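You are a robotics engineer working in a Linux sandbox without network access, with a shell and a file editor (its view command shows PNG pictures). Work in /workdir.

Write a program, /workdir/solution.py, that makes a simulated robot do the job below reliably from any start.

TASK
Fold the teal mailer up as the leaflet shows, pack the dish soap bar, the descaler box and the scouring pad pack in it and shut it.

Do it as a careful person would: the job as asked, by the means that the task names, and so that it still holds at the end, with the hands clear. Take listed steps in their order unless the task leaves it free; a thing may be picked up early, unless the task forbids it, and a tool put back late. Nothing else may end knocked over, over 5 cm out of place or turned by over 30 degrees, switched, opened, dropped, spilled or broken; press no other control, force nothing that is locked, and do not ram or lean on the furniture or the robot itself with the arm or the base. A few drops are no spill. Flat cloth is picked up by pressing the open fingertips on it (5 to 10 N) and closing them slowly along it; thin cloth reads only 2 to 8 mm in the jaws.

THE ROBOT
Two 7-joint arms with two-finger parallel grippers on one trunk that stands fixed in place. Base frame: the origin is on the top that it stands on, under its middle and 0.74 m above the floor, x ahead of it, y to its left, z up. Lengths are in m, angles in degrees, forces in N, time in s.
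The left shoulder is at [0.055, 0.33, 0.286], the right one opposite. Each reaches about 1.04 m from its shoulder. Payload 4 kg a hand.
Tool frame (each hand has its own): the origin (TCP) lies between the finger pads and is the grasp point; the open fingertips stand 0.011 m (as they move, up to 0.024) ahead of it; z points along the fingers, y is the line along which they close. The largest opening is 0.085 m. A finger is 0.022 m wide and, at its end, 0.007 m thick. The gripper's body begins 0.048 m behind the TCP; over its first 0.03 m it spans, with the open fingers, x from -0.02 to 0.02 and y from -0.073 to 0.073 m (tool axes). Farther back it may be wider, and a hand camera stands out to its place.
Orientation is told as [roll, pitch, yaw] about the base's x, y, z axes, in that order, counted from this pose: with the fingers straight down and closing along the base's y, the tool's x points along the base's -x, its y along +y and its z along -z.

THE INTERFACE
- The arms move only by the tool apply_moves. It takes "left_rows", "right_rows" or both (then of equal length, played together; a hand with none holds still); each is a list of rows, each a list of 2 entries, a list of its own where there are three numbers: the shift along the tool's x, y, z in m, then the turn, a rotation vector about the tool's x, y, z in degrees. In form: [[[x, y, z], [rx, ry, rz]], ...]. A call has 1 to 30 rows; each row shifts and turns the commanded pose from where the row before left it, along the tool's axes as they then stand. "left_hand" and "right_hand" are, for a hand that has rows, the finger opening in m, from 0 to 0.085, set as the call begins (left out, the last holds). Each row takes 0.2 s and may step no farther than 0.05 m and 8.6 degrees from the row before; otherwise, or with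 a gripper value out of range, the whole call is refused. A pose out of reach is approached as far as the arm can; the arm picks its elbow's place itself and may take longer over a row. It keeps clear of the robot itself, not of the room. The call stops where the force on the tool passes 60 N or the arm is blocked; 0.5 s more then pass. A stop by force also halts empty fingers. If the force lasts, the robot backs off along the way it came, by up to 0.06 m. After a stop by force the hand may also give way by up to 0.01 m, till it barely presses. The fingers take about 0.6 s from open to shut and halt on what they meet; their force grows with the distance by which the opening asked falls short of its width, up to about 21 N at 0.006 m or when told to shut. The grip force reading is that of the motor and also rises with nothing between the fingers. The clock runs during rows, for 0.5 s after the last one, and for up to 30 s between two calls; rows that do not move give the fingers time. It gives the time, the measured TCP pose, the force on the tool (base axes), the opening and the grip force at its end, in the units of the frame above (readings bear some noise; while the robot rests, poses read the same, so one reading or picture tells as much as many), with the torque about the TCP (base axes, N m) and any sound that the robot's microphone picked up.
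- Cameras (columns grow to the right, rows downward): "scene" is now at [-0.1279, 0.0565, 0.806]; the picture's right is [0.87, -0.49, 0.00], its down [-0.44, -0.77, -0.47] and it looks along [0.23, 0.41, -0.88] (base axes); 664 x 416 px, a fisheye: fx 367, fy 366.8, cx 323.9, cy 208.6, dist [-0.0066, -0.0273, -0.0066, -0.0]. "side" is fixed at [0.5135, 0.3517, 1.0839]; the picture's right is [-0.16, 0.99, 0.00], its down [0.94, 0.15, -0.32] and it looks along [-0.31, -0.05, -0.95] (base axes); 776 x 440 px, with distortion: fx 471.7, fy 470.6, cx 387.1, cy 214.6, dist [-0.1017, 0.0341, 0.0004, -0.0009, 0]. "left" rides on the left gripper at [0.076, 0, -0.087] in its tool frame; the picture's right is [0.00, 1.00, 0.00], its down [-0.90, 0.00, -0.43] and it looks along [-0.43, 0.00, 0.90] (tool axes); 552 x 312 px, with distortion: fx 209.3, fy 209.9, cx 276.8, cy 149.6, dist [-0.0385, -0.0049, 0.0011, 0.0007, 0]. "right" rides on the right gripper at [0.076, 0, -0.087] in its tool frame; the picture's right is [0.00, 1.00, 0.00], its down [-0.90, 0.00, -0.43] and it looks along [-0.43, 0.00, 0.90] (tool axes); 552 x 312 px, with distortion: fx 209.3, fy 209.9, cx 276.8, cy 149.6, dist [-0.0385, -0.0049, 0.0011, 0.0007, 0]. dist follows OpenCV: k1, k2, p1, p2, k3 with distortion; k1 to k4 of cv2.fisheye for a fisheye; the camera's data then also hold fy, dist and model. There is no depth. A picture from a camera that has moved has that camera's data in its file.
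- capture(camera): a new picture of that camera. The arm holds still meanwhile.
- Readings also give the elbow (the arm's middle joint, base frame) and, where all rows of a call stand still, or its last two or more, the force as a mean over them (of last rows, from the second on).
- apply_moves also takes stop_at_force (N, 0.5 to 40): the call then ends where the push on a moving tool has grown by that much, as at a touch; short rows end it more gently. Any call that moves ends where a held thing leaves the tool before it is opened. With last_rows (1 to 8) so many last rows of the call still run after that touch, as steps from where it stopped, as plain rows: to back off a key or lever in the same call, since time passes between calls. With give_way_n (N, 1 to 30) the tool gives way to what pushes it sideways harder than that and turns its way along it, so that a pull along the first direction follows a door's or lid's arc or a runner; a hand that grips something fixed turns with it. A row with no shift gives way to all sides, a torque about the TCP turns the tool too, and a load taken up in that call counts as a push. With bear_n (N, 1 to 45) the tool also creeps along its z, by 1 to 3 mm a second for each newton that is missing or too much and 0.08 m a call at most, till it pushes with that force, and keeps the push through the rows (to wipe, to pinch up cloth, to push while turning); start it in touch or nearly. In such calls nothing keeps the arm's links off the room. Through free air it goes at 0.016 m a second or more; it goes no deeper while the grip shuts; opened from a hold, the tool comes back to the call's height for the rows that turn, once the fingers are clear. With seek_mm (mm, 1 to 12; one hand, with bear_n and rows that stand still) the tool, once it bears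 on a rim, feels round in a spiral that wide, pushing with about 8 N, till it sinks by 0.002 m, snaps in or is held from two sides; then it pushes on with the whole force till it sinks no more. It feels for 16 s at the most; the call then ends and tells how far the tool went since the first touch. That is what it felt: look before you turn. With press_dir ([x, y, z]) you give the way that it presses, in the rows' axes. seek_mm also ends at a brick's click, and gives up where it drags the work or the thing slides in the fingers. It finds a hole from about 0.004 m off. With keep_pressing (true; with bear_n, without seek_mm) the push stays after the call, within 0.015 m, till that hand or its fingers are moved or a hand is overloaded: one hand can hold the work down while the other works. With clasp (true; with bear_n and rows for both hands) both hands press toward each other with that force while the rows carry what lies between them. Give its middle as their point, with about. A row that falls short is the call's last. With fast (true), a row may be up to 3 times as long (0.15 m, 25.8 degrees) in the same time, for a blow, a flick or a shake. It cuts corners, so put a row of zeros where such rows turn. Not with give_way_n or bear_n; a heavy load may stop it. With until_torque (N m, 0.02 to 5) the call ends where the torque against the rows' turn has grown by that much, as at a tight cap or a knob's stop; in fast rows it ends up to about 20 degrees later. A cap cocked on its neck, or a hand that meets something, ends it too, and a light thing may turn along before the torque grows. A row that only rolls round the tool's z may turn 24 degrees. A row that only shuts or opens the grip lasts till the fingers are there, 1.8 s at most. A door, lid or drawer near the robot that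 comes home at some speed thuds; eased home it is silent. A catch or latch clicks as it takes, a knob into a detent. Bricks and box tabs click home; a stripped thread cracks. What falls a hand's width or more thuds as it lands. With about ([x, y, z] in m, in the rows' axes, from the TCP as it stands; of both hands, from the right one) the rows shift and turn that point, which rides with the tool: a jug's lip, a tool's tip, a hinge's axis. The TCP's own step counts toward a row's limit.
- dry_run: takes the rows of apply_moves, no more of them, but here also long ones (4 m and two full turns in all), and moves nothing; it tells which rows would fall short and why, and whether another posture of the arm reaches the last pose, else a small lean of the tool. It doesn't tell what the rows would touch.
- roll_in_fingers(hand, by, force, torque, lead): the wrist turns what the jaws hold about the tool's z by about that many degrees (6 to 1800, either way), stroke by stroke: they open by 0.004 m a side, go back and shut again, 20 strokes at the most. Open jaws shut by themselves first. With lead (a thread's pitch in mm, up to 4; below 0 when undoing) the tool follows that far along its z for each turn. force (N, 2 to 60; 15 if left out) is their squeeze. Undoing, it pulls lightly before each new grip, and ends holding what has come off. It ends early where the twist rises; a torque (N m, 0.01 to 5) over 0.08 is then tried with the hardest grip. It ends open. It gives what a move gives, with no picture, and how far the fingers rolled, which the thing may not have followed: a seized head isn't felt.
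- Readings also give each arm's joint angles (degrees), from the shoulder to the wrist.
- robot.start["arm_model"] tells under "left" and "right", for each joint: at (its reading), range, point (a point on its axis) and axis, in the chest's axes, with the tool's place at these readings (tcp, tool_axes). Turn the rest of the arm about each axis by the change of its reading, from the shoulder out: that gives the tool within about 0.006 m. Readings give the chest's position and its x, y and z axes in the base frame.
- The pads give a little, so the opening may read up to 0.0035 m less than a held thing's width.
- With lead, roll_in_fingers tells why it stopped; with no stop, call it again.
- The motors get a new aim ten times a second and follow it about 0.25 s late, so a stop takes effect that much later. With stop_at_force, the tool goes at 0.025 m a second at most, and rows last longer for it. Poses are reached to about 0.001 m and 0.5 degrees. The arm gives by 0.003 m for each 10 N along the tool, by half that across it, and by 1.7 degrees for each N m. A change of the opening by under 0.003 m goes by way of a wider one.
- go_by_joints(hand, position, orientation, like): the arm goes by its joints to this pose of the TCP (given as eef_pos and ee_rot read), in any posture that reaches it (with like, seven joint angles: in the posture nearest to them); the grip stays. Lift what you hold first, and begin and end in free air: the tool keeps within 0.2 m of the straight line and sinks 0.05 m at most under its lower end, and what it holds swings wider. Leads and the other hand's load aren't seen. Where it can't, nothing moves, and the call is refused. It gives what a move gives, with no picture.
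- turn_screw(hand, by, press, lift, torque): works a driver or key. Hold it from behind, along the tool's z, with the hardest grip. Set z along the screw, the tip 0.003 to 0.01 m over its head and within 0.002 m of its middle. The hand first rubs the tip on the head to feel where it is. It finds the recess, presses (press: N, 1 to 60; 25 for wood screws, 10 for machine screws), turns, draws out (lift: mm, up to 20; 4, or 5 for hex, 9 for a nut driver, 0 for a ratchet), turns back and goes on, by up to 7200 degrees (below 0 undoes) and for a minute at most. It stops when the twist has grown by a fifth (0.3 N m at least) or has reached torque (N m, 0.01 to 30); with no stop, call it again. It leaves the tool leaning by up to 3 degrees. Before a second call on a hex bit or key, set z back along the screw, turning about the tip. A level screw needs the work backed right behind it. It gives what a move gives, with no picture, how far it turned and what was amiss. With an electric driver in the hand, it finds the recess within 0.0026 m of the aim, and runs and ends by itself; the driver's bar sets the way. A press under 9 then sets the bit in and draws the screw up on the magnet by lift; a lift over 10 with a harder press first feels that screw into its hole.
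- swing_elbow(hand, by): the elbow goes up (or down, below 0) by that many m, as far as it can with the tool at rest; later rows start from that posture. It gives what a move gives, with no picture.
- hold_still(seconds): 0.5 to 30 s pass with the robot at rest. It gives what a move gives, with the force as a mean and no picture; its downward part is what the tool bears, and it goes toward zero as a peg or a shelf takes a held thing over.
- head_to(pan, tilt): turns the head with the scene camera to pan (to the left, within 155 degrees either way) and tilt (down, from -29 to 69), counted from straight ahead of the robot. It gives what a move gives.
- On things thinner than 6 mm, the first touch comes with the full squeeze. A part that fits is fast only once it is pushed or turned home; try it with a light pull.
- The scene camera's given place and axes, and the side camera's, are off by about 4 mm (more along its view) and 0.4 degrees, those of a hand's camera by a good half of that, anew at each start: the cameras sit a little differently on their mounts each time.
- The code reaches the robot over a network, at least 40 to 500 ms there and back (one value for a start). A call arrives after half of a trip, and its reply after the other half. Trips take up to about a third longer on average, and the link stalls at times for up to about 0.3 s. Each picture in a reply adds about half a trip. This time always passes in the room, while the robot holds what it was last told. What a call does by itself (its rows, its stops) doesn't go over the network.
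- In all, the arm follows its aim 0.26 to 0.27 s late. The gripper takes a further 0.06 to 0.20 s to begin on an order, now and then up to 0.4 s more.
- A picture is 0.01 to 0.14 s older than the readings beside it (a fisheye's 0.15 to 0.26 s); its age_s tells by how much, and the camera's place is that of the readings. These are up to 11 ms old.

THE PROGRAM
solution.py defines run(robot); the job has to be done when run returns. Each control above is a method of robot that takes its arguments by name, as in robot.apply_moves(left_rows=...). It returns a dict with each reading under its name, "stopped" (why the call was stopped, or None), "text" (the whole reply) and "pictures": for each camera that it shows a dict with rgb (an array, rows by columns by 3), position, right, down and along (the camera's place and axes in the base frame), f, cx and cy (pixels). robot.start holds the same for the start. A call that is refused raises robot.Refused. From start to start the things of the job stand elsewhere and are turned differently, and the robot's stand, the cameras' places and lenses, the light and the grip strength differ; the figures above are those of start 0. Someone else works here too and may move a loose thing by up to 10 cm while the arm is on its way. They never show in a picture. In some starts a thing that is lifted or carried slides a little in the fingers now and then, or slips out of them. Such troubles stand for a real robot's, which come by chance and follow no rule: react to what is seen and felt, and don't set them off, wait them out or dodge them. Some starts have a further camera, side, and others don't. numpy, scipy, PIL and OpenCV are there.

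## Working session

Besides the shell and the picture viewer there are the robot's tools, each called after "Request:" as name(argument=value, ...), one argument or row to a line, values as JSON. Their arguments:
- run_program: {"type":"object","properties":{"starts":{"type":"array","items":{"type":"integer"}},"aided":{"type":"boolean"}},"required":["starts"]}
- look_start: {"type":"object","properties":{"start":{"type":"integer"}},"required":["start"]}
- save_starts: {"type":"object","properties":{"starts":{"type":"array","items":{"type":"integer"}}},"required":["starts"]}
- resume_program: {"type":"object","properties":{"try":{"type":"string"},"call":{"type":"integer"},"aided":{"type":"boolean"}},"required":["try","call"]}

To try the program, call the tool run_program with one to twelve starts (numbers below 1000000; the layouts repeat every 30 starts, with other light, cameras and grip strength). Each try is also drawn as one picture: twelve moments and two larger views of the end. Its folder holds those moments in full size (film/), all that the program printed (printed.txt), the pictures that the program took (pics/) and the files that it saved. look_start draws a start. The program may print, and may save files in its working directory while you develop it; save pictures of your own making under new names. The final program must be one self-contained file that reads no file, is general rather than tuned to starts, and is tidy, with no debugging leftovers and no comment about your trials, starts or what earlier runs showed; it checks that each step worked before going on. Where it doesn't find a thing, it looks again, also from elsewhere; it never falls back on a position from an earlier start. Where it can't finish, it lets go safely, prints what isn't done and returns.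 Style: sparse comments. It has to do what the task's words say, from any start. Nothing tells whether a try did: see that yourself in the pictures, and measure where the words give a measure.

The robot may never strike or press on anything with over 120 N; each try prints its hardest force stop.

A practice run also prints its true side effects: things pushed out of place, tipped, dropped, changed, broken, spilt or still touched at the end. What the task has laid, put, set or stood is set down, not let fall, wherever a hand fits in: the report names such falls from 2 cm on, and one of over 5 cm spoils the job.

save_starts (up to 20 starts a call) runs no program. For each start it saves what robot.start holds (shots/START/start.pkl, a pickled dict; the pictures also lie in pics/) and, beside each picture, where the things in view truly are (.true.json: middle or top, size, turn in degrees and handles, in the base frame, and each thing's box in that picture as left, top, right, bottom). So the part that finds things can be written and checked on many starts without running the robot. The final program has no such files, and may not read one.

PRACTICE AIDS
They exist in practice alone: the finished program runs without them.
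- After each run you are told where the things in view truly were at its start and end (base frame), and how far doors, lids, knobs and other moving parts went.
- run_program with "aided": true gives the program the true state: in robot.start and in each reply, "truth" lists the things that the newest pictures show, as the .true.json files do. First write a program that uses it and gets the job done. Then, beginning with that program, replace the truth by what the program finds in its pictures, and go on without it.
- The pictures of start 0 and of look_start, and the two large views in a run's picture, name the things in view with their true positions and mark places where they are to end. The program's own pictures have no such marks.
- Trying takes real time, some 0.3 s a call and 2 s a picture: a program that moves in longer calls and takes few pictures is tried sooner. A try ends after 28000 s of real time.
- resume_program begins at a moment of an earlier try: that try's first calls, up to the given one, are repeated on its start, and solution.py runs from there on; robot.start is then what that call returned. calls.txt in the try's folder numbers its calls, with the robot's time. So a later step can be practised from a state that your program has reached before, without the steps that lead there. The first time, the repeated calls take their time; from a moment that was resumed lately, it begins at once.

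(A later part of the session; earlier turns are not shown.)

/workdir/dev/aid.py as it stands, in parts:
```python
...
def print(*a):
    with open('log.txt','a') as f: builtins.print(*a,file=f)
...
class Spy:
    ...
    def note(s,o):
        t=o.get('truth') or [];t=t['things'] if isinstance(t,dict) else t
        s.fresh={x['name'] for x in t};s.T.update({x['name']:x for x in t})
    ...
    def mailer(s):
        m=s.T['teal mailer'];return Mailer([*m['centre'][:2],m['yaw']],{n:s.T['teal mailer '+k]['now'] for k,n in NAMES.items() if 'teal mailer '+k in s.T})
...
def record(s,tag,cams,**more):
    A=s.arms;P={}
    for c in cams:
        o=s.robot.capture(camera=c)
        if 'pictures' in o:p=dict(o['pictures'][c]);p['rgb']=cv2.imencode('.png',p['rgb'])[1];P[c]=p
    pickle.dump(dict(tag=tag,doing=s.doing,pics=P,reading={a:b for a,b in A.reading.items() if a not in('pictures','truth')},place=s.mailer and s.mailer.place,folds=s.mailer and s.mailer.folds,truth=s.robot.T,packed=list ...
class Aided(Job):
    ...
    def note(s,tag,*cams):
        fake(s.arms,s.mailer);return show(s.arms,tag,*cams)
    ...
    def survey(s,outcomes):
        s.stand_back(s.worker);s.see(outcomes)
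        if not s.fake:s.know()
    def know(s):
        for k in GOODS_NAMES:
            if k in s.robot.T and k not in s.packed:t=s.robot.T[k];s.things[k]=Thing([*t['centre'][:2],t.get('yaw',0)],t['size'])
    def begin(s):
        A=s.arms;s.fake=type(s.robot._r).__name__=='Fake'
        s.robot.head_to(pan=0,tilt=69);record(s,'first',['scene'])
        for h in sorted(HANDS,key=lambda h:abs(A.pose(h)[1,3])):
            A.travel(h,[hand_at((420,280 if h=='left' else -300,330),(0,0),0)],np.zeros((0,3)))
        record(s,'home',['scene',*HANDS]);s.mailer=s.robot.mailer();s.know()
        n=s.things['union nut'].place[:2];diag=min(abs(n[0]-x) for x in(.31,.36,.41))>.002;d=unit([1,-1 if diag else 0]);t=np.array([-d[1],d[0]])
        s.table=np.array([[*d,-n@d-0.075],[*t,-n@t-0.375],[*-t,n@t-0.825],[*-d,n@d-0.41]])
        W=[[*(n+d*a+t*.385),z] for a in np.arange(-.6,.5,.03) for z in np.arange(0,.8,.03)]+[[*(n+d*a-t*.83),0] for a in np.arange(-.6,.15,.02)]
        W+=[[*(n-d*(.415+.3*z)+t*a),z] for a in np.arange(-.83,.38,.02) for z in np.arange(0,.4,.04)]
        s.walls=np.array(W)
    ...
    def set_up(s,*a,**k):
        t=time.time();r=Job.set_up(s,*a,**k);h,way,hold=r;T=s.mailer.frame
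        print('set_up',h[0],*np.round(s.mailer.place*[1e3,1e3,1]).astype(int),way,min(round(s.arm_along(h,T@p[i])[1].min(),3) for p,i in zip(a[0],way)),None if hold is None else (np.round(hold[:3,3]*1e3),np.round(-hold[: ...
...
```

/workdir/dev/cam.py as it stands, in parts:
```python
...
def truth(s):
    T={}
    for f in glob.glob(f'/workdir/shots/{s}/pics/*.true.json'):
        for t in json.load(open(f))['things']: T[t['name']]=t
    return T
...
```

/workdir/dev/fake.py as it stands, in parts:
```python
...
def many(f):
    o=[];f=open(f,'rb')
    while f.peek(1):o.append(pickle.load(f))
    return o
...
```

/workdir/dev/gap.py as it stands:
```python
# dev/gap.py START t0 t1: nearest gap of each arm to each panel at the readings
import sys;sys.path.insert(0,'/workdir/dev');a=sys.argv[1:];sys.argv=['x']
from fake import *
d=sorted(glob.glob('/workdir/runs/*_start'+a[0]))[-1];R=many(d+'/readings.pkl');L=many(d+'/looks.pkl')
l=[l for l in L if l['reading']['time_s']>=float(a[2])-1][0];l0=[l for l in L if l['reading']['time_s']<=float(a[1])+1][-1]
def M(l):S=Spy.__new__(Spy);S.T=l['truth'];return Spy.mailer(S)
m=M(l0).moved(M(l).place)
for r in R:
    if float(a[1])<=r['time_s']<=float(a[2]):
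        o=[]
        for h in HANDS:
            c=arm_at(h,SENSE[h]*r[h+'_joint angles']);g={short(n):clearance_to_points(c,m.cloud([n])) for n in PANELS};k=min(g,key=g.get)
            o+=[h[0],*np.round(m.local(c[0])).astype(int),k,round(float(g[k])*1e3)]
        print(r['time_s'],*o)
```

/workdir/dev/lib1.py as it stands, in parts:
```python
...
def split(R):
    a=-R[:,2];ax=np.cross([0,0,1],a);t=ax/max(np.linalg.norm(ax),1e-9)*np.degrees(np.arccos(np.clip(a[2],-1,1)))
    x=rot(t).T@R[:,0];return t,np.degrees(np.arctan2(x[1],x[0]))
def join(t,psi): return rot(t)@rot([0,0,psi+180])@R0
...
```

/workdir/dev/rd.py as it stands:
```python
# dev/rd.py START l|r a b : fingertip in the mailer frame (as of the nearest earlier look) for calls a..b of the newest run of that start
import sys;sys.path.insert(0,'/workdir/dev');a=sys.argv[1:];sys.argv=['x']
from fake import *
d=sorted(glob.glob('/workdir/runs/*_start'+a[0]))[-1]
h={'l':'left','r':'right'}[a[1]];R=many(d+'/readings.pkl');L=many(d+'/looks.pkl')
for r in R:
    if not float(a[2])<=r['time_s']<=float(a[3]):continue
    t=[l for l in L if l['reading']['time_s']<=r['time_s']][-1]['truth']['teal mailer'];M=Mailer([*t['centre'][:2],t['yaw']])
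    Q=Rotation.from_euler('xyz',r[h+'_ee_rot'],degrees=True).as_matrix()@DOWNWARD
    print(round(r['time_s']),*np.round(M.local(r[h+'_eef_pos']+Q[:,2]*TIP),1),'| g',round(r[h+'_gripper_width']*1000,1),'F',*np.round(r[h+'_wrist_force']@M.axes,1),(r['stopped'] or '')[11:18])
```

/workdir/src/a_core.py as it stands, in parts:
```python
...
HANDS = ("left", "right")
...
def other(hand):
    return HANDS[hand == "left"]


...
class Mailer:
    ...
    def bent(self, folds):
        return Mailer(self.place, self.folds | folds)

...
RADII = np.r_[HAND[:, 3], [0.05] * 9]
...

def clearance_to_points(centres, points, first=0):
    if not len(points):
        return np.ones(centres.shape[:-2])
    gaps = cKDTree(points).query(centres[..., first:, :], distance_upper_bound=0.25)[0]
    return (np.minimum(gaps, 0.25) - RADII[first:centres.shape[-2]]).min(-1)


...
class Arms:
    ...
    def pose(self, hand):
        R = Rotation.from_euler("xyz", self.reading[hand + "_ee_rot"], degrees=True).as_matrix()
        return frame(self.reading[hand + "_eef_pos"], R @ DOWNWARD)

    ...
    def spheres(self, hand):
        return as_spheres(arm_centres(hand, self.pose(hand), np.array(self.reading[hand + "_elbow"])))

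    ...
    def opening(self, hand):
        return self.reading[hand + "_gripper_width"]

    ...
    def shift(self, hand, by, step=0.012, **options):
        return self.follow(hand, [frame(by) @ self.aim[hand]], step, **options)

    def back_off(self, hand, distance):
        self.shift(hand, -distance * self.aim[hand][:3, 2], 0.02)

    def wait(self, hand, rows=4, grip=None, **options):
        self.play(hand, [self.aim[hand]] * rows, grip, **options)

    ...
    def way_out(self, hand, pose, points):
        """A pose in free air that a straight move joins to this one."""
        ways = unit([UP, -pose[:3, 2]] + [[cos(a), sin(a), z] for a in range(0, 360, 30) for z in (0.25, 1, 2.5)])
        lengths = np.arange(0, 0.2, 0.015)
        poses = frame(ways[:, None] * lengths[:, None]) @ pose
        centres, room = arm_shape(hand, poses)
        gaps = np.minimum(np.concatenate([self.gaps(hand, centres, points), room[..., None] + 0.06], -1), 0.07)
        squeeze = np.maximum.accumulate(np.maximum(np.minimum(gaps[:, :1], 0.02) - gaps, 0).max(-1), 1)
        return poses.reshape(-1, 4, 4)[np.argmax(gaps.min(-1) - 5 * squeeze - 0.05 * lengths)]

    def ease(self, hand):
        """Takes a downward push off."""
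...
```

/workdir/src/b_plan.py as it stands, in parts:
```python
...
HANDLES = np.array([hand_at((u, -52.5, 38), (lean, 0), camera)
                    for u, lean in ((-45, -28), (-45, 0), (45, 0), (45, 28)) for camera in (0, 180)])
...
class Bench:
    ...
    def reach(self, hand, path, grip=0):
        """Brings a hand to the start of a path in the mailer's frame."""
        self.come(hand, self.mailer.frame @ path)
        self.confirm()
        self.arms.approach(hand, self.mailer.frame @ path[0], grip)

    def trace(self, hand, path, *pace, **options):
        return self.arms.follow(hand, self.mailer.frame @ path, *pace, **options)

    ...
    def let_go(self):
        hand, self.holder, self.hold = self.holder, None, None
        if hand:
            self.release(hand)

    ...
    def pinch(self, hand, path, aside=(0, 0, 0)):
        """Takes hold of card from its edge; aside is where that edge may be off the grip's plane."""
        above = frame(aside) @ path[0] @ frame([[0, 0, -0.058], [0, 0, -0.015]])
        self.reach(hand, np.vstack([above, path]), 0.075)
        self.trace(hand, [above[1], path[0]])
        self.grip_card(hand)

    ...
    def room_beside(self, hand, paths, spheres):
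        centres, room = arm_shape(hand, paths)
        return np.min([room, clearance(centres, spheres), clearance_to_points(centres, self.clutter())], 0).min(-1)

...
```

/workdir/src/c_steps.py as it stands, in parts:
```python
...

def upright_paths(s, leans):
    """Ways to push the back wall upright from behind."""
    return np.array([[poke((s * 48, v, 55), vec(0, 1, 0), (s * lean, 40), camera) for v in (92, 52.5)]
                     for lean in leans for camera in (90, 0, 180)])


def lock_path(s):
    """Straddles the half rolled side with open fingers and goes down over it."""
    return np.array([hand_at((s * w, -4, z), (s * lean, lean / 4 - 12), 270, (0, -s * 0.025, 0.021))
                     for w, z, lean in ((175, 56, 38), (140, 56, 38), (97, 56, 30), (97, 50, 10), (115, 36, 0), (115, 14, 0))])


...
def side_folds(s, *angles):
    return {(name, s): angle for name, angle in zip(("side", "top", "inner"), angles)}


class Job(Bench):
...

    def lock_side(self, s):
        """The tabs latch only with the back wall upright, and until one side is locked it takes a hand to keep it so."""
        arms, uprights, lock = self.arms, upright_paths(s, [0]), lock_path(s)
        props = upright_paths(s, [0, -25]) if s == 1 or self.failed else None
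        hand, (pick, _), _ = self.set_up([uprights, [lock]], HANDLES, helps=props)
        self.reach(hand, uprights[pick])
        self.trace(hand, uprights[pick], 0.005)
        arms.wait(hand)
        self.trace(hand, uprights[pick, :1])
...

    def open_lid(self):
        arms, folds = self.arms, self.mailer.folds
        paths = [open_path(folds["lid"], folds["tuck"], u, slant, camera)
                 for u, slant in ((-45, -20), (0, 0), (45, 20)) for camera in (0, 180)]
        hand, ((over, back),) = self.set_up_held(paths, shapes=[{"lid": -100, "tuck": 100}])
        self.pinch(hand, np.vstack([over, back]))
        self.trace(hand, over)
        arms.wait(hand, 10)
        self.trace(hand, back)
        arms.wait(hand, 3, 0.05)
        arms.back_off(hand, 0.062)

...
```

```bash
cd /workdir; for s in 86 79 71; do echo "-- $s"; dev/lg $s 1,200 | sed -n '/rolling a side/,$p' | sed -n 5,24p | cut -c1-130; done
```

```text
-- 86
 see #235 t469 M310,-217,77 fr=90
tilted #239 t476 l1.2,-0.2,-0.3 R-0.6,0.4,0.4 M309,-218,77 tilt7 s-=5
lifted #243 t483 l0.9,-0.7,-0.9 R-0.8,-0.3,0.2 M311,-217,77 tilt1 s+=40 t+=9 i+=8 be-=-6 s-=1
stood #246 t489 l0.7,0.3,0.5 R-0.9,-0.3,-0.3 M311,-217,77 tilt1 fe+=90 be+=90 s+=90 t+=3 i+=3
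rolled #249 t497 l-8.0,2.8,13.9 R5.7,-1.5,-5.0 M311,-215,77 t+=60 i+=95
 see #256 t505 M311,-217,77 tilt1 fe+=88 be+=84 s+=50 t+=32 i+=53
== locking a side
carry right 4 [ 0.311 -0.192 413. ]
 see #273 t536 M311,-217,77 fr=84
set_up l 311 -192 53 [1, 0] 0.028 (([-45., -52., 62.]), ([-0., -0.]), 180)
 see #287 t565 M310,-192,53 fr=90
 see #298 t586 M310,-192,53 ba=83 s+=48
clamped g9.2 #304 t601 l-0.2,-0.0,0.8 R0.2,0.2,0.0 M310,-193,53 fe+=90 be+=90 s+=90 t+=60 i+=120
propped #322 t633 l-0.6,0.9,0.8 R0.5,-1.0,0.3 M315,-194,54 tilt1 
g9.2 z10.4 #323 t636 l0.7,1.2,7.5 R-0.1,-0.0,0.1 M315,-194,54 
g9.2 z10.3 #324 t639 l1.6,1.8,17.8 R-0.0,0.1,-0.1 M315,-194,53 i+=118
g9.2 z8.6 #325 t642 l2.6,3.6,31.3 R0.1,-0.1,0.0 M315,-194,53 t+=69 i+=111
 see #341 t670 M322,-190,54 fr=84 fe+=88 be+=84 s+=52 t+=40 i+=72
carry left 14 [ 0.297 -0.09 318. ]
locking a side: no free way for the left arm
-- 79
 see #232 t432 M308,-230,77 tilt1 fr=89
tilted #236 t437 l-0.3,0.8,0.4 R-0.4,0.5,0.8 M308,-232,77 tilt7 s-=6
lifted #240 t444 l1.4,0.3,-1.0 R-1.1,-1.2,-0.1 M310,-231,77 s+=40 t+=9 i+=8 s-=0
stood #243 t449 l0.9,0.7,-0.2 R-0.8,-0.2,-0.4 M309,-231,77 be+=89 s+=89 t+=4 i+=3
rolled #246 t457 l-6.2,2.1,12.0 R3.2,-0.5,-1.4 M309,-229,77 ba=72 t+=66 i+=94
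 see #253 t464 M309,-231,77 be+=83 s+=50 t+=36 i+=52
== locking a side
carry right 4 [ 0.309 -0.256 413. ]
 see #270 t492 M310,-231,77 fr=84
set_up l 309 -256 53 [1, 0] 0.016 (([-45., -52., 62.]), ([-0., -0.]), 180)
 see #283 t520 M310,-256,53 fr=90 ba=74
 see #295 t542 M310,-256,53 ba=76 s+=48
 >> stopped in row 3 (left hand): the held thing left the tool; the commanded pose is now the measured one
 >> stopped in row 4 (left hand): the held thing left the tool; the commanded pose is now the measured one
clamped g10.3 #303 t558 l0.8,-0.6,4.4 R0.3,0.3,-0.0 M311,-255,53 fe+=90 be+=90 s+=90 t+=57 i+=122
 see #320 t591 M310,-255,53 ba=78 t+=60 i+=119
propped #323 t597 l-0.2,-0.2,1.8 R0.6,-0.0,-0.2 M313,-257,53 tilt1 
g9.1 z10.1 #324 t600 l1.0,0.1,5.8 R0.1,0.8,-0.5 M313,-258,53 tilt1 li=3
g9.8 z8.7 #325 t603 l1.7,0.4,16.9 R-0.3,0.7,-0.9 M313,-258,53 t+=62
g9.8 z7.6 #326 t606 l3.8,2.0,30.7 R-0.1,0.2,-0.0 M313,-258,54 tilt1 ba=80 t+=66 i+=114
-- 71
set_up r 322 -93 -41 [0] 0.025 (([-56., -52., 59.]), ([-0.47, -0. ]), 180)
 see #255 t515 M320,-92,-41 fr=90
tilted #259 t522 l1.3,0.9,0.6 R-0.2,0.1,-0.1 M320,-91,-41 tilt7 s-=6
lifted #263 t530 l-1.3,0.3,4.0 R-0.1,-0.2,0.4 M320,-92,-41 s+=40 t+=8 i+=7 be-=-6 s-=1
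stood #266 t535 l0.1,0.2,3.7 R0.8,0.2,-0.1 M320,-92,-41 fe+=90 be+=90 s+=90 t+=4 i+=3
rolled #269 t544 l5.6,-2.0,1.6 R-10.9,3.7,18.8 M322,-95,-41 t+=58 i+=104
 see #277 t554 M320,-93,-41 fe+=88 be+=84 s+=50 t+=34 i+=58
== locking a side
set_up r 320 -93 -41 [1, 0] 0.024 (([-56., -52., 59.]), ([-0.47, -0. ]), 180)
 see #298 t590 M320,-93,-41 ba=83
clamped g9.4 #304 t606 l1.0,0.1,5.2 R0.4,0.2,-0.2 M320,-93,-41 fe+=90 be+=90 s+=90 t+=61 i+=119
propped #322 t641 l-0.3,-0.6,0.4 R0.2,-0.6,0.9 M317,-95,-41 tilt1 ba=86
g9.2 z9.6 #323 t645 l0.0,-0.1,-0.1 R-1.1,-1.3,7.2 M318,-95,-41 
 >> heard: click, click
g9.4 z7.3 #324 t648 l-0.0,-0.3,0.1 R-0.6,-4.8,15.6 M318,-94,-41 t+=81 i+=99
== folding the ears in
carry left 15 [ 0.319 -0.145 103. ]
set_up r 319 -145 103 [0, 0] 0.024 (([ 45., -52., 62.]), ([-0., -0.]), 180)
 see #376 t756 M319,-145,103 be-=91
 see #385 t775 M319,-145,103 fe-=88
```

```bash
cd /workdir && for s in 61 81 82 73 65 63; do echo "-- $s"; dev/lg $s 1,200 | sed -n '/locking a side/,$p' | grep -v '^g[0-9]' | sed -E 's/ l[-0-9.,]+ R[-0-9.,]+//' | awk '{print} /w\+=-|tilt[0-9][0-9]/{n++} n>=1{exit}' | tail -7 | cut -c1-140; done
```

```text
-- 61
carry left 4 [ 0.319 -0.192 324. ]
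set_up r 319 -192 -36 [0, 0] 0.045 (([-56., -52., 59.]), ([-0.47, -0. ]), 180)
 see #257 t441 M318,-191,-36 ba=76 s+=48
clamped g12.0 #263 t453 M318,-191,-36 fe+=90 be+=90 s+=90 t+=55 i+=122
 see #277 t475 M318,-192,-36 ba=78 t+=57
propped #280 t480 M313,-199,-34 tilt3 t+=59 i+=120
 see #296 t506 M358,-511,74 tilt30 fr=82 fe+=87 be+=85 s+=74 t+=2 i+=111
-- 81
 see #283 t536 M368,-246,61 ba=76 s+=48
clamped g9.2 #289 t550 M368,-246,61 fe+=90 be+=90 s+=90 t+=57 i+=122
 see #304 t576 M368,-246,61 ba=78 t+=59 i+=120
propped #307 t582 M372,-247,62 
 >> heard: thud
 >> stopped (left hand): the held thing left the tool; the commanded pose is now the measured one
Trouble('stopped (left hand): the held thing left the tool; the commanded pose is now the measured one') [('run', 1368), ('work', 1239), ('d
-- 82
== locking a side
set_up r 333 -145 -25 [0, 0] 0.04 (([-56., -52., 59.]), ([-0.47, -0. ]), 180)
 see #271 t489 M332,-145,-25 ba=79 li=-18 tu=-76 w+=-78 s+=48
-- 73
== locking a side
carry left 12 [ 0.331 -0.301 -56. ]
 see #281 t535 M381,-451,-92 fr=85
set_up r 331 -301 -56 [0, 0] 0.03 (([-56., -52., 59.]), ([-0.47, -0. ]), 0)
 see #294 t564 M330,-300,-56 fr=90
 see #306 t588 M330,-299,-56 ba=80 li=-19 tu=-73 w+=-79 s+=47
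-- 65
 see #456 t858 M326,-225,-45 ba=77
propped #459 t864 M324,-228,-45 
 see #477 t897 M326,-235,-45 fr=83 fe+=88 be+=84 s+=52 t+=35 i+=74
carry left 5 [ 0.326 -0.31 303. ]
set_up r 326 -310 -57 [0, 0] 0.026 (([-56., -52., 59.]), ([-0.47, -0. ]), 0)
 see #497 t933 M325,-309,-57 fr=90 ba=75
 see #509 t957 M325,-309,-57 ba=80 li=-18 tu=-70 w+=-80 s+=50
-- 63
clamped g9.8 #347 t660 M383,-327,-57 fe+=90 be+=90 s+=90 t+=60 i+=120
propped #362 t685 M380,-330,-56 tilt1 
 see #380 t719 M379,-338,-57 fr=84 fe+=88 be+=84 s+=52 t+=38 i+=72
carry left 4 [ 0.329 -0.313 -57. ]
set_up r 329 -313 -57 [0, 0] 0.03 (([-56., -52., 59.]), ([-0.47, -0. ]), 0)
 see #399 t752 M329,-312,-57 fr=90 ba=75
 see #411 t776 M329,-312,-57 li=-12 tu=-88 w+=-46 s+=50
```

```bash
cd /workdir && python3 dev/rd.py 82 r 462 490; python3 dev/gap.py 82 468 489; echo; python3 dev/rd.py 61 r 476 506;  python3 dev/rd.py 81 l 578 610
```

```text
462 193.3 21.3 212.3 | g 0.2 F 0.4 0.1 -0.8 
464 184.9 88.7 192.7 | g 0.2 F -0.2 0.7 -0.2 
465 185.1 88.5 192.7 | g 0.2 F 0.3 -0.2 0.4 
469 50.9 106.2 62.5 | g 0.2 F 9.3 12.5 11.6 
471 48.4 66.7 59.5 | g 0.2 F 2.6 10.1 7.6 
473 49.0 64.6 57.1 | g 0.2 F 3.2 6.4 5.0 
474 48.1 100.4 54.0 | g 0.2 F 1.1 1.0 0.1 
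477 185.7 87.4 192.8 | g 0.2 F -0.5 -0.3 -0.2 
479 232.7 46.8 228.2 | g 0.2 F -0.4 0.9 0.3 
482 290.2 -29.2 281.3 | g 0.2 F -0.3 -0.3 0.4 
485 220.8 -29.1 146.4 | g 0.2 F -1.8 -0.2 -0.1 
488 190.1 -6.7 116.2 | g 0.2 F -0.0 0.5 1.2 
489 191.2 -6.4 116.5 | g 0.2 F 0.9 0.4 1.0 
468.8 l -56 -63 48 fr -2 r 53 112 70 ba 29
471.3 l -55 -62 48 fr -1 r 51 73 67 li -7
472.9 l -53 -58 48 fr -3 r 52 71 65 ba -4
474.4 l -49 -50 49 fr -5 r 50 107 61 li 25
476.7 l -49 -51 49 fr -6 r 187 93 201 tu 49
478.8 l -49 -51 49 fr -5 r 234 52 237 tu 100
481.6 l -49 -51 49 fr -5 r 290 -26 291 ba 200
485.4 l -49 -51 49 fr -6 r 226 -27 155 i+ 114
487.8 l -49 -50 49 fr -5 r 197 -8 124 t+ 72
488.9 l -49 -51 49 fr -5 r 197 -8 124 i+ 72

477 89.1 -2.6 12.2 | g 10.5 F 0.8 0.7 0.1 
480 89.9 -4.9 12.5 | g 10.6 F 1.7 -3.9 2.1 
483 90.1 -3.9 11.4 | g 10.6 F 1.0 -5.5 5.9 
486 90.1 -2.7 10.1 | g 10.6 F -0.1 -4.8 17.2 
487 90.1 -1.0 9.8 | g 10.6 F -1.0 0.2 14.1 
490 91.0 -1.5 10.6 | g 70.2 F 0.3 0.1 2.4 
492 89.7 -17.7 82.7 | g 70.6 F -0.9 -0.8 -0.8 
493 89.6 -17.5 158.5 | g 71.3 F 1.0 0.3 -1.1 
494 90.0 -17.4 157.5 | g 68.3 F -0.8 -0.4 -0.1 
497 135.1 -73.2 191.2 | g 68.3 F 0.1 -0.3 -1.0 
501 177.1 -190.0 250.2 | g 67.7 F -0.2 -0.1 0.4 
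502 177.2 -189.8 250.0 | g 67.7 F 0.2 0.1 -1.0 
503 177.2 -189.8 250.0 | g 67.7 F -0.4 0.4 -0.3 
505 177.1 -189.7 250.0 | g 67.7 F 0.3 -0.8 -1.7 
506 56.7 24.8 250.1 | g 67.7 F 0.5 -0.1 0.0 
578 90.1 -2.3 11.4 | g 9.2 F 0.5 -0.2 3.0 
582 91.6 -5.3 11.4 | g 9.2 F -0.4 -1.0 1.0 row 14 
585 91.2 -5.3 11.3 | g 9.2 F 0.2 0.5 7.0 
588 91.0 -5.4 11.3 | g 9.2 F 2.8 3.4 18.7 
590 90.7 -5.8 11.2 | g 9.2 F 5.0 5.2 35.1 
592 90.5 -5.9 11.1 | g 9.2 F 4.7 5.5 34.1 
594 90.4 -6.2 11.5 | g 70.1 F 0.5 1.3 3.6 
596 91.8 -15.6 64.7 | g 70.9 F -0.2 0.7 -1.0 
598 93.0 -17.1 156.4 | g 71.1 F 0.8 -0.6 -1.6 
599 93.3 -17.0 157.3 | g 67.2 F 0.6 -1.0 0.2 
602 347.1 -14.8 250.2 | g 67.2 F 0.8 0.1 -1.0 
603 347.1 -15.0 249.9 | g 67.2 F -0.1 -0.0 -1.0 
605 347.0 -15.1 250.0 | g 66.7 F -0.4 -0.0 -0.8 
607 347.2 -18.9 253.8 | g 66.7 F -1.1 -9.8 3.9 
609 346.4 -15.4 250.4 | g 20.7 F -0.4 -0.1 0.3 ft hand
```

```bash
cd /workdir && python3 - <<'E'
p='src/a_core.py';s=open(p).read()
s=s.replace('''def clearance_to_points(centres, points, first=0):
    if not len(points):
        return np.ones(centres.shape[:-2])
    gaps = cKDTree(points).query(centres[..., first:, :], distance_upper_bound=0.25)[0]
    return (np.minimum(gaps, 0.25) - RADII[first:centres.shape[-2]]).min(-1)
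''','''def gaps_to_points(centres, points):
    return np.minimum(cKDTree(points).query(centres, distance_upper_bound=0.25)[0], 0.25) - RADII[:centres.shape[-2]]


def clearance_to_points(centres, points, first=0):
    return gaps_to_points(centres, points)[..., first:].min(-1)
''')
s=s.replace('''        squeeze = np.maximum.accumulate(np.maximum(np.minimum(gaps[:, :1], 0.02) - gaps, 0).max(-1), 1)
''','''        squeeze = np.maximum.accumulate(np.maximum(np.minimum(gaps[:, :1], 0.02) - gaps, 0).max(-1), 1)
''').replace("np.concatenate([self.gaps(hand, centres, points), room[..., None] + 0.06], -1)","np.concatenate([self.gaps(hand, centres, points), gaps_to_points(centres, points), room[..., None] + 0.06], -1)")
open(p,'w').write(s)
p='src/c_steps.py';s=open(p).read()
s=s.replace("for v in (92, 52.5)]","for v in (115, 80, 52.5)]")
a=s.index("    def lock_side");b=s.index("    def open_lid")
s=s[:a]+'''    def push_upright(self, hand, paths):
        room = self.room_beside(hand, self.mailer.frame @ paths, self.arms.spheres(other(hand)))
        path = paths[np.minimum(room, 0.02).argmax()]
        self.reach(hand, path)
        self.trace(hand, path[:2])
        self.trace(hand, path[2:], 0.003, stop_at_force=7)
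        self.mailer = self.mailer.bent({"back": 84})
        self.note("propped", "scene")

    def press_home(self, hand):
        for push, grip in ((7, 0.008), (18, None), (32, None)):
            self.arms.wait(hand, 10, grip, bear_n=push)
            self.note("g%.1f z%.1f" % (self.arms.opening(hand) * 1000, self.arms.pose(hand)[2, 3] * 1000 - 24))
            if "click" in self.arms.reading["text"]:
                return True

    def lock_side(self, s):
        """The tabs latch only with the back wall upright, and until one side is locked it takes a hand to keep it so."""
        arms, lock, uprights = self.arms, lock_path(s), upright_paths(s)
        propped = s == 1 or self.failed
        hand, _, handle = self.set_up([[lock]], HANDLES, helps=uprights) if propped else self.set_up([uprights, [lock]], HANDLES)
        if not propped:
            self.push_upright(hand, uprights)
            arms.shift(hand, 0.06 * self.mailer.axes[:, 1])
        self.reach(hand, lock, 0.05)
        self.trace(hand, lock[1:-1], 0.01, 4)
        arms.wait(hand, 4, 0.018)
        self.trace(hand, lock[-1:], 0.005)
        arms.wait(hand, 10, bear_n=8, keep_pressing=True)
        self.mailer = self.mailer.bent(side_folds(s, 90, 80, 100))
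        self.note("astride", "scene")
        if propped:
            self.let_go()
            self.holder, self.hold = hand, lock[-1]
            try:
                self.push_upright(other(hand), uprights)
                latched = self.press_home(hand)
                arms.shift(other(hand), 0.05 * self.mailer.axes[:, 1])
            except Trouble as trouble:
                latched = print(f"{self.doing}: {trouble}")
            if not latched:
                # A loose side would cling to the fingers and take the mailer along.
                self.pinch(other(hand), [handle], (0, -0.011, 0))
            self.holder, self.hold = (None, None) if latched else (other(hand), handle)
        else:
            self.press_home(hand)
        self.worker = hand
        arms.wait(hand, 3, 0.025)
        arms.ease(hand)
        arms.back_off(hand, 0.08)

'''+s[b:]
s=s.replace("def upright_paths(s, leans):","def upright_paths(s):").replace("for lean in leans for camera in (90, 0, 180)])","for lean in (0, -25) for camera in (90, 0, 180)])")
open(p,'w').write(s)
p='dev/aid.py';s=open(p).read()
s=s.replace('''        record(s,'home',['scene',*HANDS]);s.mailer=s.robot.mailer();s.know()
''','''        s.again()
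    def again(s):
        s.fake=type(s.robot._r).__name__=='Fake'
        record(s,'home',['scene',*HANDS]);s.mailer=s.robot.mailer();s.know();s.worker='right'
        for h in HANDS:
            if .0015<s.arms.opening(h)<.006:
                P=np.linalg.inv(s.mailer.frame)@s.arms.pose(h);s.holder=h;s.worker=other(h);s.arms.asked[h]=0;s.hold=min(HANDLES,key=lambda H:np.abs(H-P).sum())
''')
open(p,'w').write(s)
E
cat > dev/e31.py <<'E'
@guard
def run(J):
    J.again();J.lock_side(1);J.survey([side_folds(1,0,0,0)]);print('DONE')
E
dev/mk e31; grep -n "" runs/062_start86/calls.txt | sed -n 272,288p | cut -c1-110
```

```text
272:272 536.9 s capture
273:273 537.4 s capture
274:274 540.2 s apply_moves
275:275 542.3 s apply_moves
276:276 544.8 s apply_moves
277:277 548.9 s apply_moves
278:278 550.2 s apply_moves
279:279 552.3 s apply_moves
280:280 553.4 s apply_moves
281:281 556.2 s go_by_joints
282:282 558.6 s go_by_joints
283:283 561.3 s go_by_joints
284:284 563.6 s go_by_joints
285:285 564.9 s apply_moves
286:286 565.2 s capture
287:287 565.8 s capture
288:288 568.9 s apply_moves
```

```bash
cd /workdir && dev/mk e30; dev/fk 26 22 | cut -c1-250; dev/mk e31
```

```text
26 |rafr d L14 |raba c R18 |foea c R24 |rosi c L41 |losi c L33 |foea c c R24 |rosi R41 |losi c R32 |crtu c R81 |padi c L30 |pade R56 |pasc <rake right scouring pad pack [0.17 0.01 0.  ]> <aside scouring pad pack [   0.18    0.24 -176.  ]> R60 |fowi L
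67.9 s
22 |rafr d d R21 |raba c R18 |foea c R24 |rosi c R23 |losi c R48 |foea c L24 |rosi c L23 |losi c L30 |crtu L107 |padi <rake right dish soap bar [0.07 0.07 0.  ]> <aside dish soap bar [ 0.23  0.34 45.  ]> R15 |pade L49 |pasc R16 |fowi R46 |fowi L18 |s
80.0 s
```

Request:
resume_program(
  try="062_start86",
  call=280,
  aided=true,
)

```text
start 86: the program ran to its end; ended at 555 s after 3 calls; force stops 0; side effects: sink parcel front is still touched; picture: runs/063_start86/film.png
truly, at the start (base frame, m): teal mailer middle [0.258, -0.312, 0.002], turned 117.0 degrees; dish soap bar middle [0.238, 0.13, 0.009], turned 102.0 degrees; teal mailer inside top [0.255, -0.314, 0.003], turned 117.0 degrees; descaler box middle [0.283, 0.277, 0.008], turned -48.0 degrees; scouring pad pack middle [0.007, 0.231, 0.008], turned -176.0 degrees; teal mailer left front ear middle [0.387, -0.375, 0.002], turned to -0.0 degrees (shut 90.0, open 0.0); teal mailer front wall middle [0.338, -0.273, 0.002], turned to -0.0 degrees (shut 90.0, open 0.0); union nut middle [0.31, 0.12, 0.013], turned 92.0 degrees; teal mailer left outer wall middle [0.317, -0.429, 0.002], turned to -0.0 degrees (shut 90.0, open 0.0); teal mailer left wall top middle [0.334, -0.464, 0.002], turned to 0.0 degrees (shut 90.0, open 0.0); teal mailer right front ear middle [0.286, -0.172, 0.002], turned to -0.0 degrees (shut 90.0, open 0.0); teal mailer left inner wall middle [0.352, -0.499, 0.002], turned to 0.0 degrees (shut 90.0, open 0.0); teal mailer left back ear middle [0.231, -0.453, 0.002], turned to 0.0 degrees (shut 90.0, open 0.0); teal mailer right outer wall middle [0.2, -0.196, 0.002], turned to -0.0 degrees (shut 90.0, open 0.0); teal mailer back wall middle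 [0.179, -0.352, 0.002], turned to -0.0 degrees (shut 90.0, open 0.0); teal mailer right wall top middle [0.182, -0.161, 0.002], turned to 0.0 degrees (shut 90.0, open 0.0)
truly, at the end (base frame, m): teal mailer middle [0.31, -0.192, 0.002], turned 53.0 degrees; dish soap bar middle [0.238, 0.13, 0.009], turned 102.0 degrees; teal mailer inside top [0.307, -0.19, 0.003], turned 53.0 degrees; descaler box middle [0.283, 0.277, 0.008], turned -48.0 degrees; scouring pad pack middle [0.007, 0.231, 0.008], turned -176.0 degrees; teal mailer front wall middle [0.352, -0.224, 0.038], turned to 89.5 degrees (shut 90.0, open 0.0); teal mailer left front ear middle [0.288, -0.317, 0.037], turned to -10.5 degrees (shut 90.0, open 0.0); teal mailer left outer wall middle [0.232, -0.296, 0.002], turned to 0.0 degrees (shut 90.0, open 0.0); teal mailer back wall middle [0.26, -0.155, 0.037], turned to 73.7 degrees (shut 90.0, open 0.0); teal mailer left back ear middle [0.19, -0.244, 0.034], turned to -6.5 degrees (shut 90.0, open 0.0); teal mailer right front ear middle [0.388, -0.137, 0.037], turned to 88.2 degrees (shut 90.0, open 0.0); teal mailer left wall top middle [0.208, -0.328, 0.002], turned to 0.8 degrees (shut 90.0, open 0.0); teal mailer lid middle [0.239, -0.139, 0.12], turned to -0.4 degrees (shut 90.0, open 0.0); teal mailer left lid wing middle [0.174, -0.227, 0.12], turned to 0.3 degrees (shut 90.0, open 0.0); teal mailer right back ear middle [0.333, -0.094, 0.042], turned to 84.0 degrees (shut 90.0, open 0.0); teal mailer right inner wall middle [0.379, -0.099, 0.09], turned to 52.9 degrees (shut 90.0, open 0.0)
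truly, parts that move: teal mailer left front ear turns from 90 (shut) to 0 (open) degrees: -0 at the start, -27.9 to -0 on the way, -10.5 at the end; teal mailer front wall turns from 90 (shut) to 0 (open) degrees: -0 at the start, -0 to 147.3 on the way, 89.5 at the end; teal mailer left outer wall turns from 90 (shut) to 0 (open) degrees: -0 at the start, -8.1 to 5.4 on the way, 0 at the end; teal mailer left wall top turns from 90 (shut) to 0 (open) degrees: 0 at the start, 0 to 7.4 on the way, 0.8 at the end; teal mailer right front ear turns from 90 (shut) to 0 (open) degrees: -0 at the start, -27.9 to 157.3 on the way, 88.2 at the end; teal mailer left inner wall turns from 90 (shut) to 0 (open) degrees: 0 at the start, 0 to 0.5 on the way, 0.4 at the end; teal mailer left back ear turns from 90 (shut) to 0 (open) degrees: 0 at the start, -22.2 to 0.4 on the way, -6.5 at the end; teal mailer right outer wall turns from 90 (shut) to 0 (open) degrees: -0 at the start, -3.1 to 90.1 on the way, 50.2 at the end
```

```bash
cd /workdir; dev/lg 86
```

```text
KeyError('union nut') [('run', 1388), ('again', 1357)]
```

```bash
cd /workdir && cat > dev/e31.py <<'E'
@guard
def run(J):
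    J.robot.T.setdefault('union nut',dict(centre=[.31,.12,.01],size=[.028,.028,.025]))
    J.again();J.lock_side(1);J.survey([side_folds(1,0,0,0)]);print('DONE')
E
dev/mk e31
```

```text
(no output)
```

Request:
resume_program(
  try="062_start86",
  call=280,
  aided=true,
)

```text
start 86: the program ran to its end; ended at 676 s after 59 calls; force stops 0; side effects: sink parcel front is still touched; picture: runs/064_start86/film.png
truly, at the start (base frame, m): teal mailer middle [0.258, -0.312, 0.002], turned 117.0 degrees; dish soap bar middle [0.238, 0.13, 0.009], turned 102.0 degrees; teal mailer inside top [0.255, -0.314, 0.003], turned 117.0 degrees; descaler box middle [0.283, 0.277, 0.008], turned -48.0 degrees; scouring pad pack middle [0.007, 0.231, 0.008], turned -176.0 degrees; teal mailer left front ear middle [0.387, -0.375, 0.002], turned to -0.0 degrees (shut 90.0, open 0.0); teal mailer front wall middle [0.338, -0.273, 0.002], turned to -0.0 degrees (shut 90.0, open 0.0); union nut middle [0.31, 0.12, 0.013], turned 92.0 degrees; teal mailer left outer wall middle [0.317, -0.429, 0.002], turned to -0.0 degrees (shut 90.0, open 0.0); teal mailer left wall top middle [0.334, -0.464, 0.002], turned to 0.0 degrees (shut 90.0, open 0.0); teal mailer right front ear middle [0.286, -0.172, 0.002], turned to -0.0 degrees (shut 90.0, open 0.0); teal mailer left inner wall middle [0.352, -0.499, 0.002], turned to 0.0 degrees (shut 90.0, open 0.0); teal mailer left back ear middle [0.231, -0.453, 0.002], turned to 0.0 degrees (shut 90.0, open 0.0); teal mailer right outer wall middle [0.2, -0.196, 0.002], turned to -0.0 degrees (shut 90.0, open 0.0); teal mailer back wall middle [0.179, -0.352, 0.002], turned to -0.0 degrees (shut 90.0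, open 0.0); teal mailer right wall top middle [0.182, -0.161, 0.002], turned to 0.0 degrees (shut 90.0, open 0.0)
truly, at the end (base frame, m): teal mailer middle [0.313, -0.373, 0.004], turned 127.0 degrees; dish soap bar middle [0.238, 0.13, 0.009], turned 102.0 degrees; teal mailer inside top [0.309, -0.375, 0.006], turned 127.0 degrees; descaler box middle [0.283, 0.277, 0.008], turned -48.0 degrees; scouring pad pack middle [0.007, 0.231, 0.008], turned -176.0 degrees; teal mailer front wall middle [0.354, -0.34, 0.04], turned to 89.9 degrees (shut 90.0, open 0.0); teal mailer left front ear middle [0.425, -0.428, 0.042], turned to -10.4 degrees (shut 90.0, open 0.0); teal mailer left outer wall middle [0.391, -0.477, 0.008], turned to 0.0 degrees (shut 90.0, open 0.0); teal mailer back wall middle [0.265, -0.408, 0.04], turned to 79.6 degrees (shut 90.0, open 0.0); teal mailer left back ear middle [0.331, -0.499, 0.041], turned to -6.5 degrees (shut 90.0, open 0.0); teal mailer right front ear middle [0.281, -0.282, 0.037], turned to 88.2 degrees (shut 90.0, open 0.0); teal mailer left wall top middle [0.415, -0.509, 0.009], turned to 0.7 degrees (shut 90.0, open 0.0); teal mailer lid middle [0.25, -0.415, 0.126], turned to -0.3 degrees (shut 90.0, open 0.0); teal mailer left lid wing middle [0.316, -0.502, 0.128], turned to 0.3 degrees (shut 90.0, open 0.0); teal mailer right inner wall middle [0.248, -0.287, 0.078], turned to 72.8 degrees (shut 90.0, open 0.0); teal mailer right back ear middle [0.228, -0.32, 0.04], turned to 84.1 degrees (shut 90.0, open 0.0)
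truly, parts that move: teal mailer left front ear turns from 90 (shut) to 0 (open) degrees: -0 at the start, -10.5 to -0 on the way, -10.4 at the end; teal mailer front wall turns from 90 (shut) to 0 (open) degrees: -0 at the start, -0 to 90.1 on the way, 89.9 at the end; teal mailer left outer wall turns from 90 (shut) to 0 (open) degrees: -0 at the start, -0 to 0.4 on the way, 0 at the end; teal mailer left wall top turns from 90 (shut) to 0 (open) degrees: 0 at the start, 0 to 0.8 on the way, 0.7 at the end; teal mailer right front ear turns from 90 (shut) to 0 (open) degrees: -0 at the start, -0 to 90 on the way, 88.2 at the end; teal mailer left inner wall turns from 90 (shut) to 0 (open) degrees: 0 at the start, 0 to 0 on the way, 0 at the end; teal mailer left back ear turns from 90 (shut) to 0 (open) degrees: 0 at the start, -6.5 to 0 on the way, -6.5 at the end; teal mailer right outer wall turns from 90 (shut) to 0 (open) degrees: -0 at the start, -0 to 90.4 on the way, 51.3 at the end
```

```bash
cd /workdir; dev/lg 86
```

```text
carry right 14 [ 0.31 -0.367 125. ]
set_up l 310 -367 125 [0] 0.038 (([-45., -52., 62.]), ([-0., -0.]), 180)
 see #13 t582 M310,-367,125 fr=90 ba=74 fe+=88 be+=84 s+=50 t+=32 i+=53 fe-=-10 be-=-6
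astride #19 t597 l-1.5,0.6,8.3 R3.0,0.4,0.2 M309,-366,125 fe+=90 be+=89 s+=90 t+=55 i+=114
 see #30 t617 M308,-365,125 ba=77 tu=-12
propped #34 t624 l1.2,-3.6,7.0 R-1.0,-0.1,-0.2 M313,-364,127 fr=85 t+=53 i+=118
g11.5 z10.1 #35 t628 l0.8,-1.9,6.6 R-0.6,1.4,-0.2 M312,-366,126 tilt2 t+=56 i+=122
g11.5 z10.1 #36 t631 l5.8,-5.2,16.2 R-1.2,1.8,-0.5 M312,-367,126 tilt1 
g11.4 z9.6 #37 t634 l10.4,-8.9,29.3 R-1.4,2.4,-0.1 M312,-368,126 tilt1 t+=58 i+=120
 see #45 t646 M312,-372,127 tilt2 ba=79 t+=62 i+=118
 see #59 t675 M313,-373,127 tilt2 fr=90 fe+=88 be+=84 s+=51 t+=35 i+=73
DONE
```

```bash
cd /workdir && cat > /tmp/q.py <<'E'
import sys;sys.path.insert(0,'/workdir/dev');sys.argv=['x']
from fake import *
T=many('/workdir/runs/062_start71/truth.pkl')[-1]
for k in T:
    if 'right' in k and 'wing' not in k and 'front' not in k: print(T[k])
import re
# all lock attempts so far: back wall, top at each press
for d in sorted(glob.glob('/workdir/runs/06[0-2]*')):
    st={};o=[]
    for l in open(d+'/log.txt'):
        for a,b in re.findall(r'(\w+[+-]?)=(-?\d+)',l):st[a]=int(b)
        if l.startswith('rolled'):S='-' if st.get('s-',0)>30 else '+';o.append(f"\n   R{S} ba{st['ba']} t{st['t'+S]} i{st['i'+S]} be{st['be'+S]}|")
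        if re.match(r'g\d',l):o.append(f"{l.split()[0][1:]}/{l.split()[1][1:]}:{st['ba']},{st['t'+S]}")
        if 'click' in l:o.append('CLICK')
        if l.startswith('set_up') and o and o[-1]!=';':o.append(';')
    if o:print(d[-11:],'\n'.join(x[:215] for x in ' '.join(o).split('\n')))
E
python3 /tmp/q.py
```

```text
{'name': 'teal mailer right inner wall', 'centre': [0.28, -0.223, 0.04], 'handles': [[0.28, -0.223, 0.012]], 'moves': 'turns', 'axis': [-0.97, 0.24, 0.0], 'pivot': [0.28, -0.224, 0.076], 'now': 100.8, 'shut_open': [90.0, 0.0]}
{'name': 'teal mailer right outer wall', 'centre': [0.278, -0.23, 0.038], 'moves': 'turns', 'axis': [-0.97, 0.24, 0.0], 'pivot': [0.278, -0.23, 0.002], 'now': 89.7, 'shut_open': [90.0, 0.0]}
{'name': 'teal mailer right wall top', 'centre': [0.279, -0.227, 0.075], 'moves': 'turns', 'axis': [-0.97, 0.24, 0.0], 'pivot': [0.278, -0.23, 0.075], 'now': 78.5, 'shut_open': [90.0, 0.0]}
{'name': 'teal mailer right back ear', 'centre': [0.307, -0.233, 0.036], 'handles': [[0.29, -0.23, 0.032]], 'moves': 'turns', 'axis': [0.02, 0.0, -1.0], 'pivot': [0.329, -0.239, 0.039], 'now': 89.5, 'shut_open': [90.0, 0.0]}
060_start16 
   R+ ba73 t66 i98 be90| ; 17.9/9.3:84,70 9.6/9.4:84,70 CLICK 9.6/7.8:84,80 ; 
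   R- ba84 t89 i69 be88| ; CLICK 18.0/8.1:86,81 ;
060_start19 
   R+ ba72 t54 i104 be90| ; 18.2/10.9:74,49 13.0/10.7:74,52 13.0/10.7:76,52 ; 17.9/10.1:81,55 9.2/10.0:81,60 9.2/9.2:81,63 9.2/8.0:81,68 ; 18.4/11.1:74,49 12.5/10.8:74,53 12.1/10.7:76,53 ; 18.2/10.7:76,50 11.7/10.6:
060_start29 
   R+ ba70 t64 i97 be90| ; 18.2/10.5:78,52 9.6/10.1:78,56 9.3/10.1:78,58 9.3/9.6:78,58
/060_start3 
   R+ ba72 t64 i99 be89| ; 18.0/9.5:81,65 9.2/9.3:81,65 9.2/9.3:81,65 9.2/8.7:81,69 ; 18.1/9.8:81,62 9.2/9.6:81,62 9.2/8.9:81,65 9.2/8.2:81,70 ; 17.7/10.2:80,60 9.2/10.0:80,60 9.2/9.0:80,64 9.2/8.4:80,68 ; 18.0/10.0
/060_start4 
   R+ ba73 t58 i103 be90| ; 18.1/9.2:85,67 9.4/9.0:85,69 CLICK 9.4/7.5:85,80 ;
061_start30 
   R+ ba72 t56 i105 be89| ; 18.0/10.3:79,54 9.1/10.1:79,58 9.1/9.7:79,58 9.1/8.8:79,61 ; 
   R- ba76 t62 i97 be89| ; 17.8/9.5:80,64 9.2/9.4:80,64 9.2/9.4:80,64 9.2/8.4:80,69 ;
061_start33 
   R+ ba74 t58 i104 be89| ; 17.9/9.7:80,63 9.3/9.6:80,63 9.3/8.6:80,67 9.3/8.0:80,72 ;
061_start34 
   R+ ba68 t79 i81 be90| ; 18.4/10.5:78,61 9.7/10.1:78,59 9.1/9.8:78,59 9.1/8.9:78,62 ; 17.9/9.2:80,67 9.0/9.0:80,67 9.0/8.9:80,67 9.0/8.7:80,70 ; 18.0/9.1:81,70 9.1/9.1:81,70 9.1/8.2:81,75 CLICK 9.1/7.2:81,81 ; 
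   R- ba81 t83 i75 be90| ; 19.1/14.9:87,77 9.4/14.9:87,73 9.4/14.9:87,73 CLICK 9.4/13.6:87,81 ;
061_start39 
   R+ ba75 t60 i103 be89| ; 18.4/10.3:79,56 9.5/9.9:79,60 9.0/9.3:79,60 9.9/8.8:79,64 ; 17.9/9.5:81,64 9.4/9.4:81,64 9.4/7.8:81,78 CLICK 9.4/6.9:81,82 ; 
   R- ba81 t86 i73 be90| ; 20.2/17.5:87,79 9.2/16.9:87,71 CLICK 9.2/7.8:87,80 ;
061_start49 
   R+ ba58 t64 i95 be90| ; 18.2/10.6:76,51 11.5/10.4:76,54 10.7/10.2:76,56 ; 18.1/10.3:78,55 10.1/10.1:78,58 9.2/9.2:78,60 9.2/9.1:78,60 ; 18.0/10.6:78,51 11.6/10.5:78,54 10.8/10.3:78,56 ; 18.0/10.4:78,51 10.5/10.3:
   R- ba82 t84 i74 be90| ; 19.3/16.6:87,77 9.7/15.6:87,77 CLICK 9.7/7.3:87,82 ;
061_start51 
   R+ ba70 t66 i96 be90| ; 18.2/9.5:81,64 9.2/9.4:81,64 9.2/8.7:81,68 9.2/7.9:81,73 ;
061_start55 
   R+ ba73 t63 i100 be89| ; 17.9/9.3:80,66 9.2/9.1:80,66 9.2/9.0:80,68 9.2/8.4:80,71 ;
061_start59 
   R+ ba73 t59 i103 be90| ; 17.7/9.7:80,62 9.2/9.5:80,64 9.2/9.1:80,64 9.2/8.5:80,69 ;
062_start61 
   R+ ba74 t59 i100 be90| ; 10.6/10.9:78,59 10.6/9.6:78,59
062_start63 
   R+ ba74 t59 i104 be89| ; 9.5/10.2:78,60 9.5/9.3:78,60 9.5/8.9:80,65 ; 9.7/10.1:79,60 9.7/9.0:79,63 9.7/8.5:79,68 ; 9.3/15.5:77,58 9.3/10.4:77,58 9.3/9.0:77,60 ; 9.7/9.8:71,61 9.7/9.1:71,65 9.7/8.4:71,68
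062_start65 
   R+ ba75 t60 i99 be90| ; 9.4/10.4:72,60 9.4/10.2:72,60 9.4/9.9:72,62 ; 11.0/10.7:76,56 10.0/9.9:78,56 9.7/9.2:78,59 ; 9.1/10.7:77,59 9.1/10.6:77,59 9.1/9.9:77,59 ;
062_start71 
   R+ ba73 t58 i104 be90| ; 9.2/9.6:86,61 CLICK 9.4/7.3:86,81 ; 
   R- ba86 t97 i62 be89| ; 9.4/13.6:90,72 9.4/13.6:90,72 9.4/12.9:90,78 CLICK ;
062_start73 
   R+ ba72 t63 i100 be89| ;
062_start76 
   R+ ba74 t58 i103 be89| ; 9.2/10.1:81,60 9.2/9.1:81,65 9.5/7.5:81,77 ;
062_start79 
   R+ ba72 t66 i94 be89| ; 9.1/10.1:78,60 9.8/8.7:78,62 9.8/7.6:80,66 ; 9.1/9.5:78,60 9.1/8.7:78,60 9.1/7.5:78,64 ; 9.7/9.6:79,60 9.7/8.4:79,62 9.7/7.5:79,66
062_start81 
   R+ ba72 t55 i103 be89| ; 9.2/10.8:78,59 9.2/10.8:78,59 9.2/10.7:78,61
062_start82 
   R+ ba73 t59 i101 be90| ; 9.1/10.2:79,60 9.1/9.8:79,62 9.1/8.7:79,67 ; 9.6/10.3:77,59 9.6/9.6:77,59 9.6/9.1:77,59 ; 9.7/10.3:68,62 9.7/10.1:68,62 9.7/8.4:68,71
062_start86 
   R+ ba74 t60 i95 be90| ; 9.2/10.4:83,60 9.2/10.3:83,60 9.2/8.6:83,69
062_start89 
   R+ ba74 t58 i102 be89| ; 9.5/9.8:79,60 9.5/9.1:79,62 9.5/8.4:79,67 ; 9.3/10.8:71,60 9.3/10.6:71,60 9.3/9.5:71,62 ; 9.3/9.8:81,62 CLICK 9.7/6.9:81,80 ; 
   R- ba83 t87 i73 be88| ; 9.3/15.2:89,72 CLICK 9.3/14.2:89,80 ;
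```

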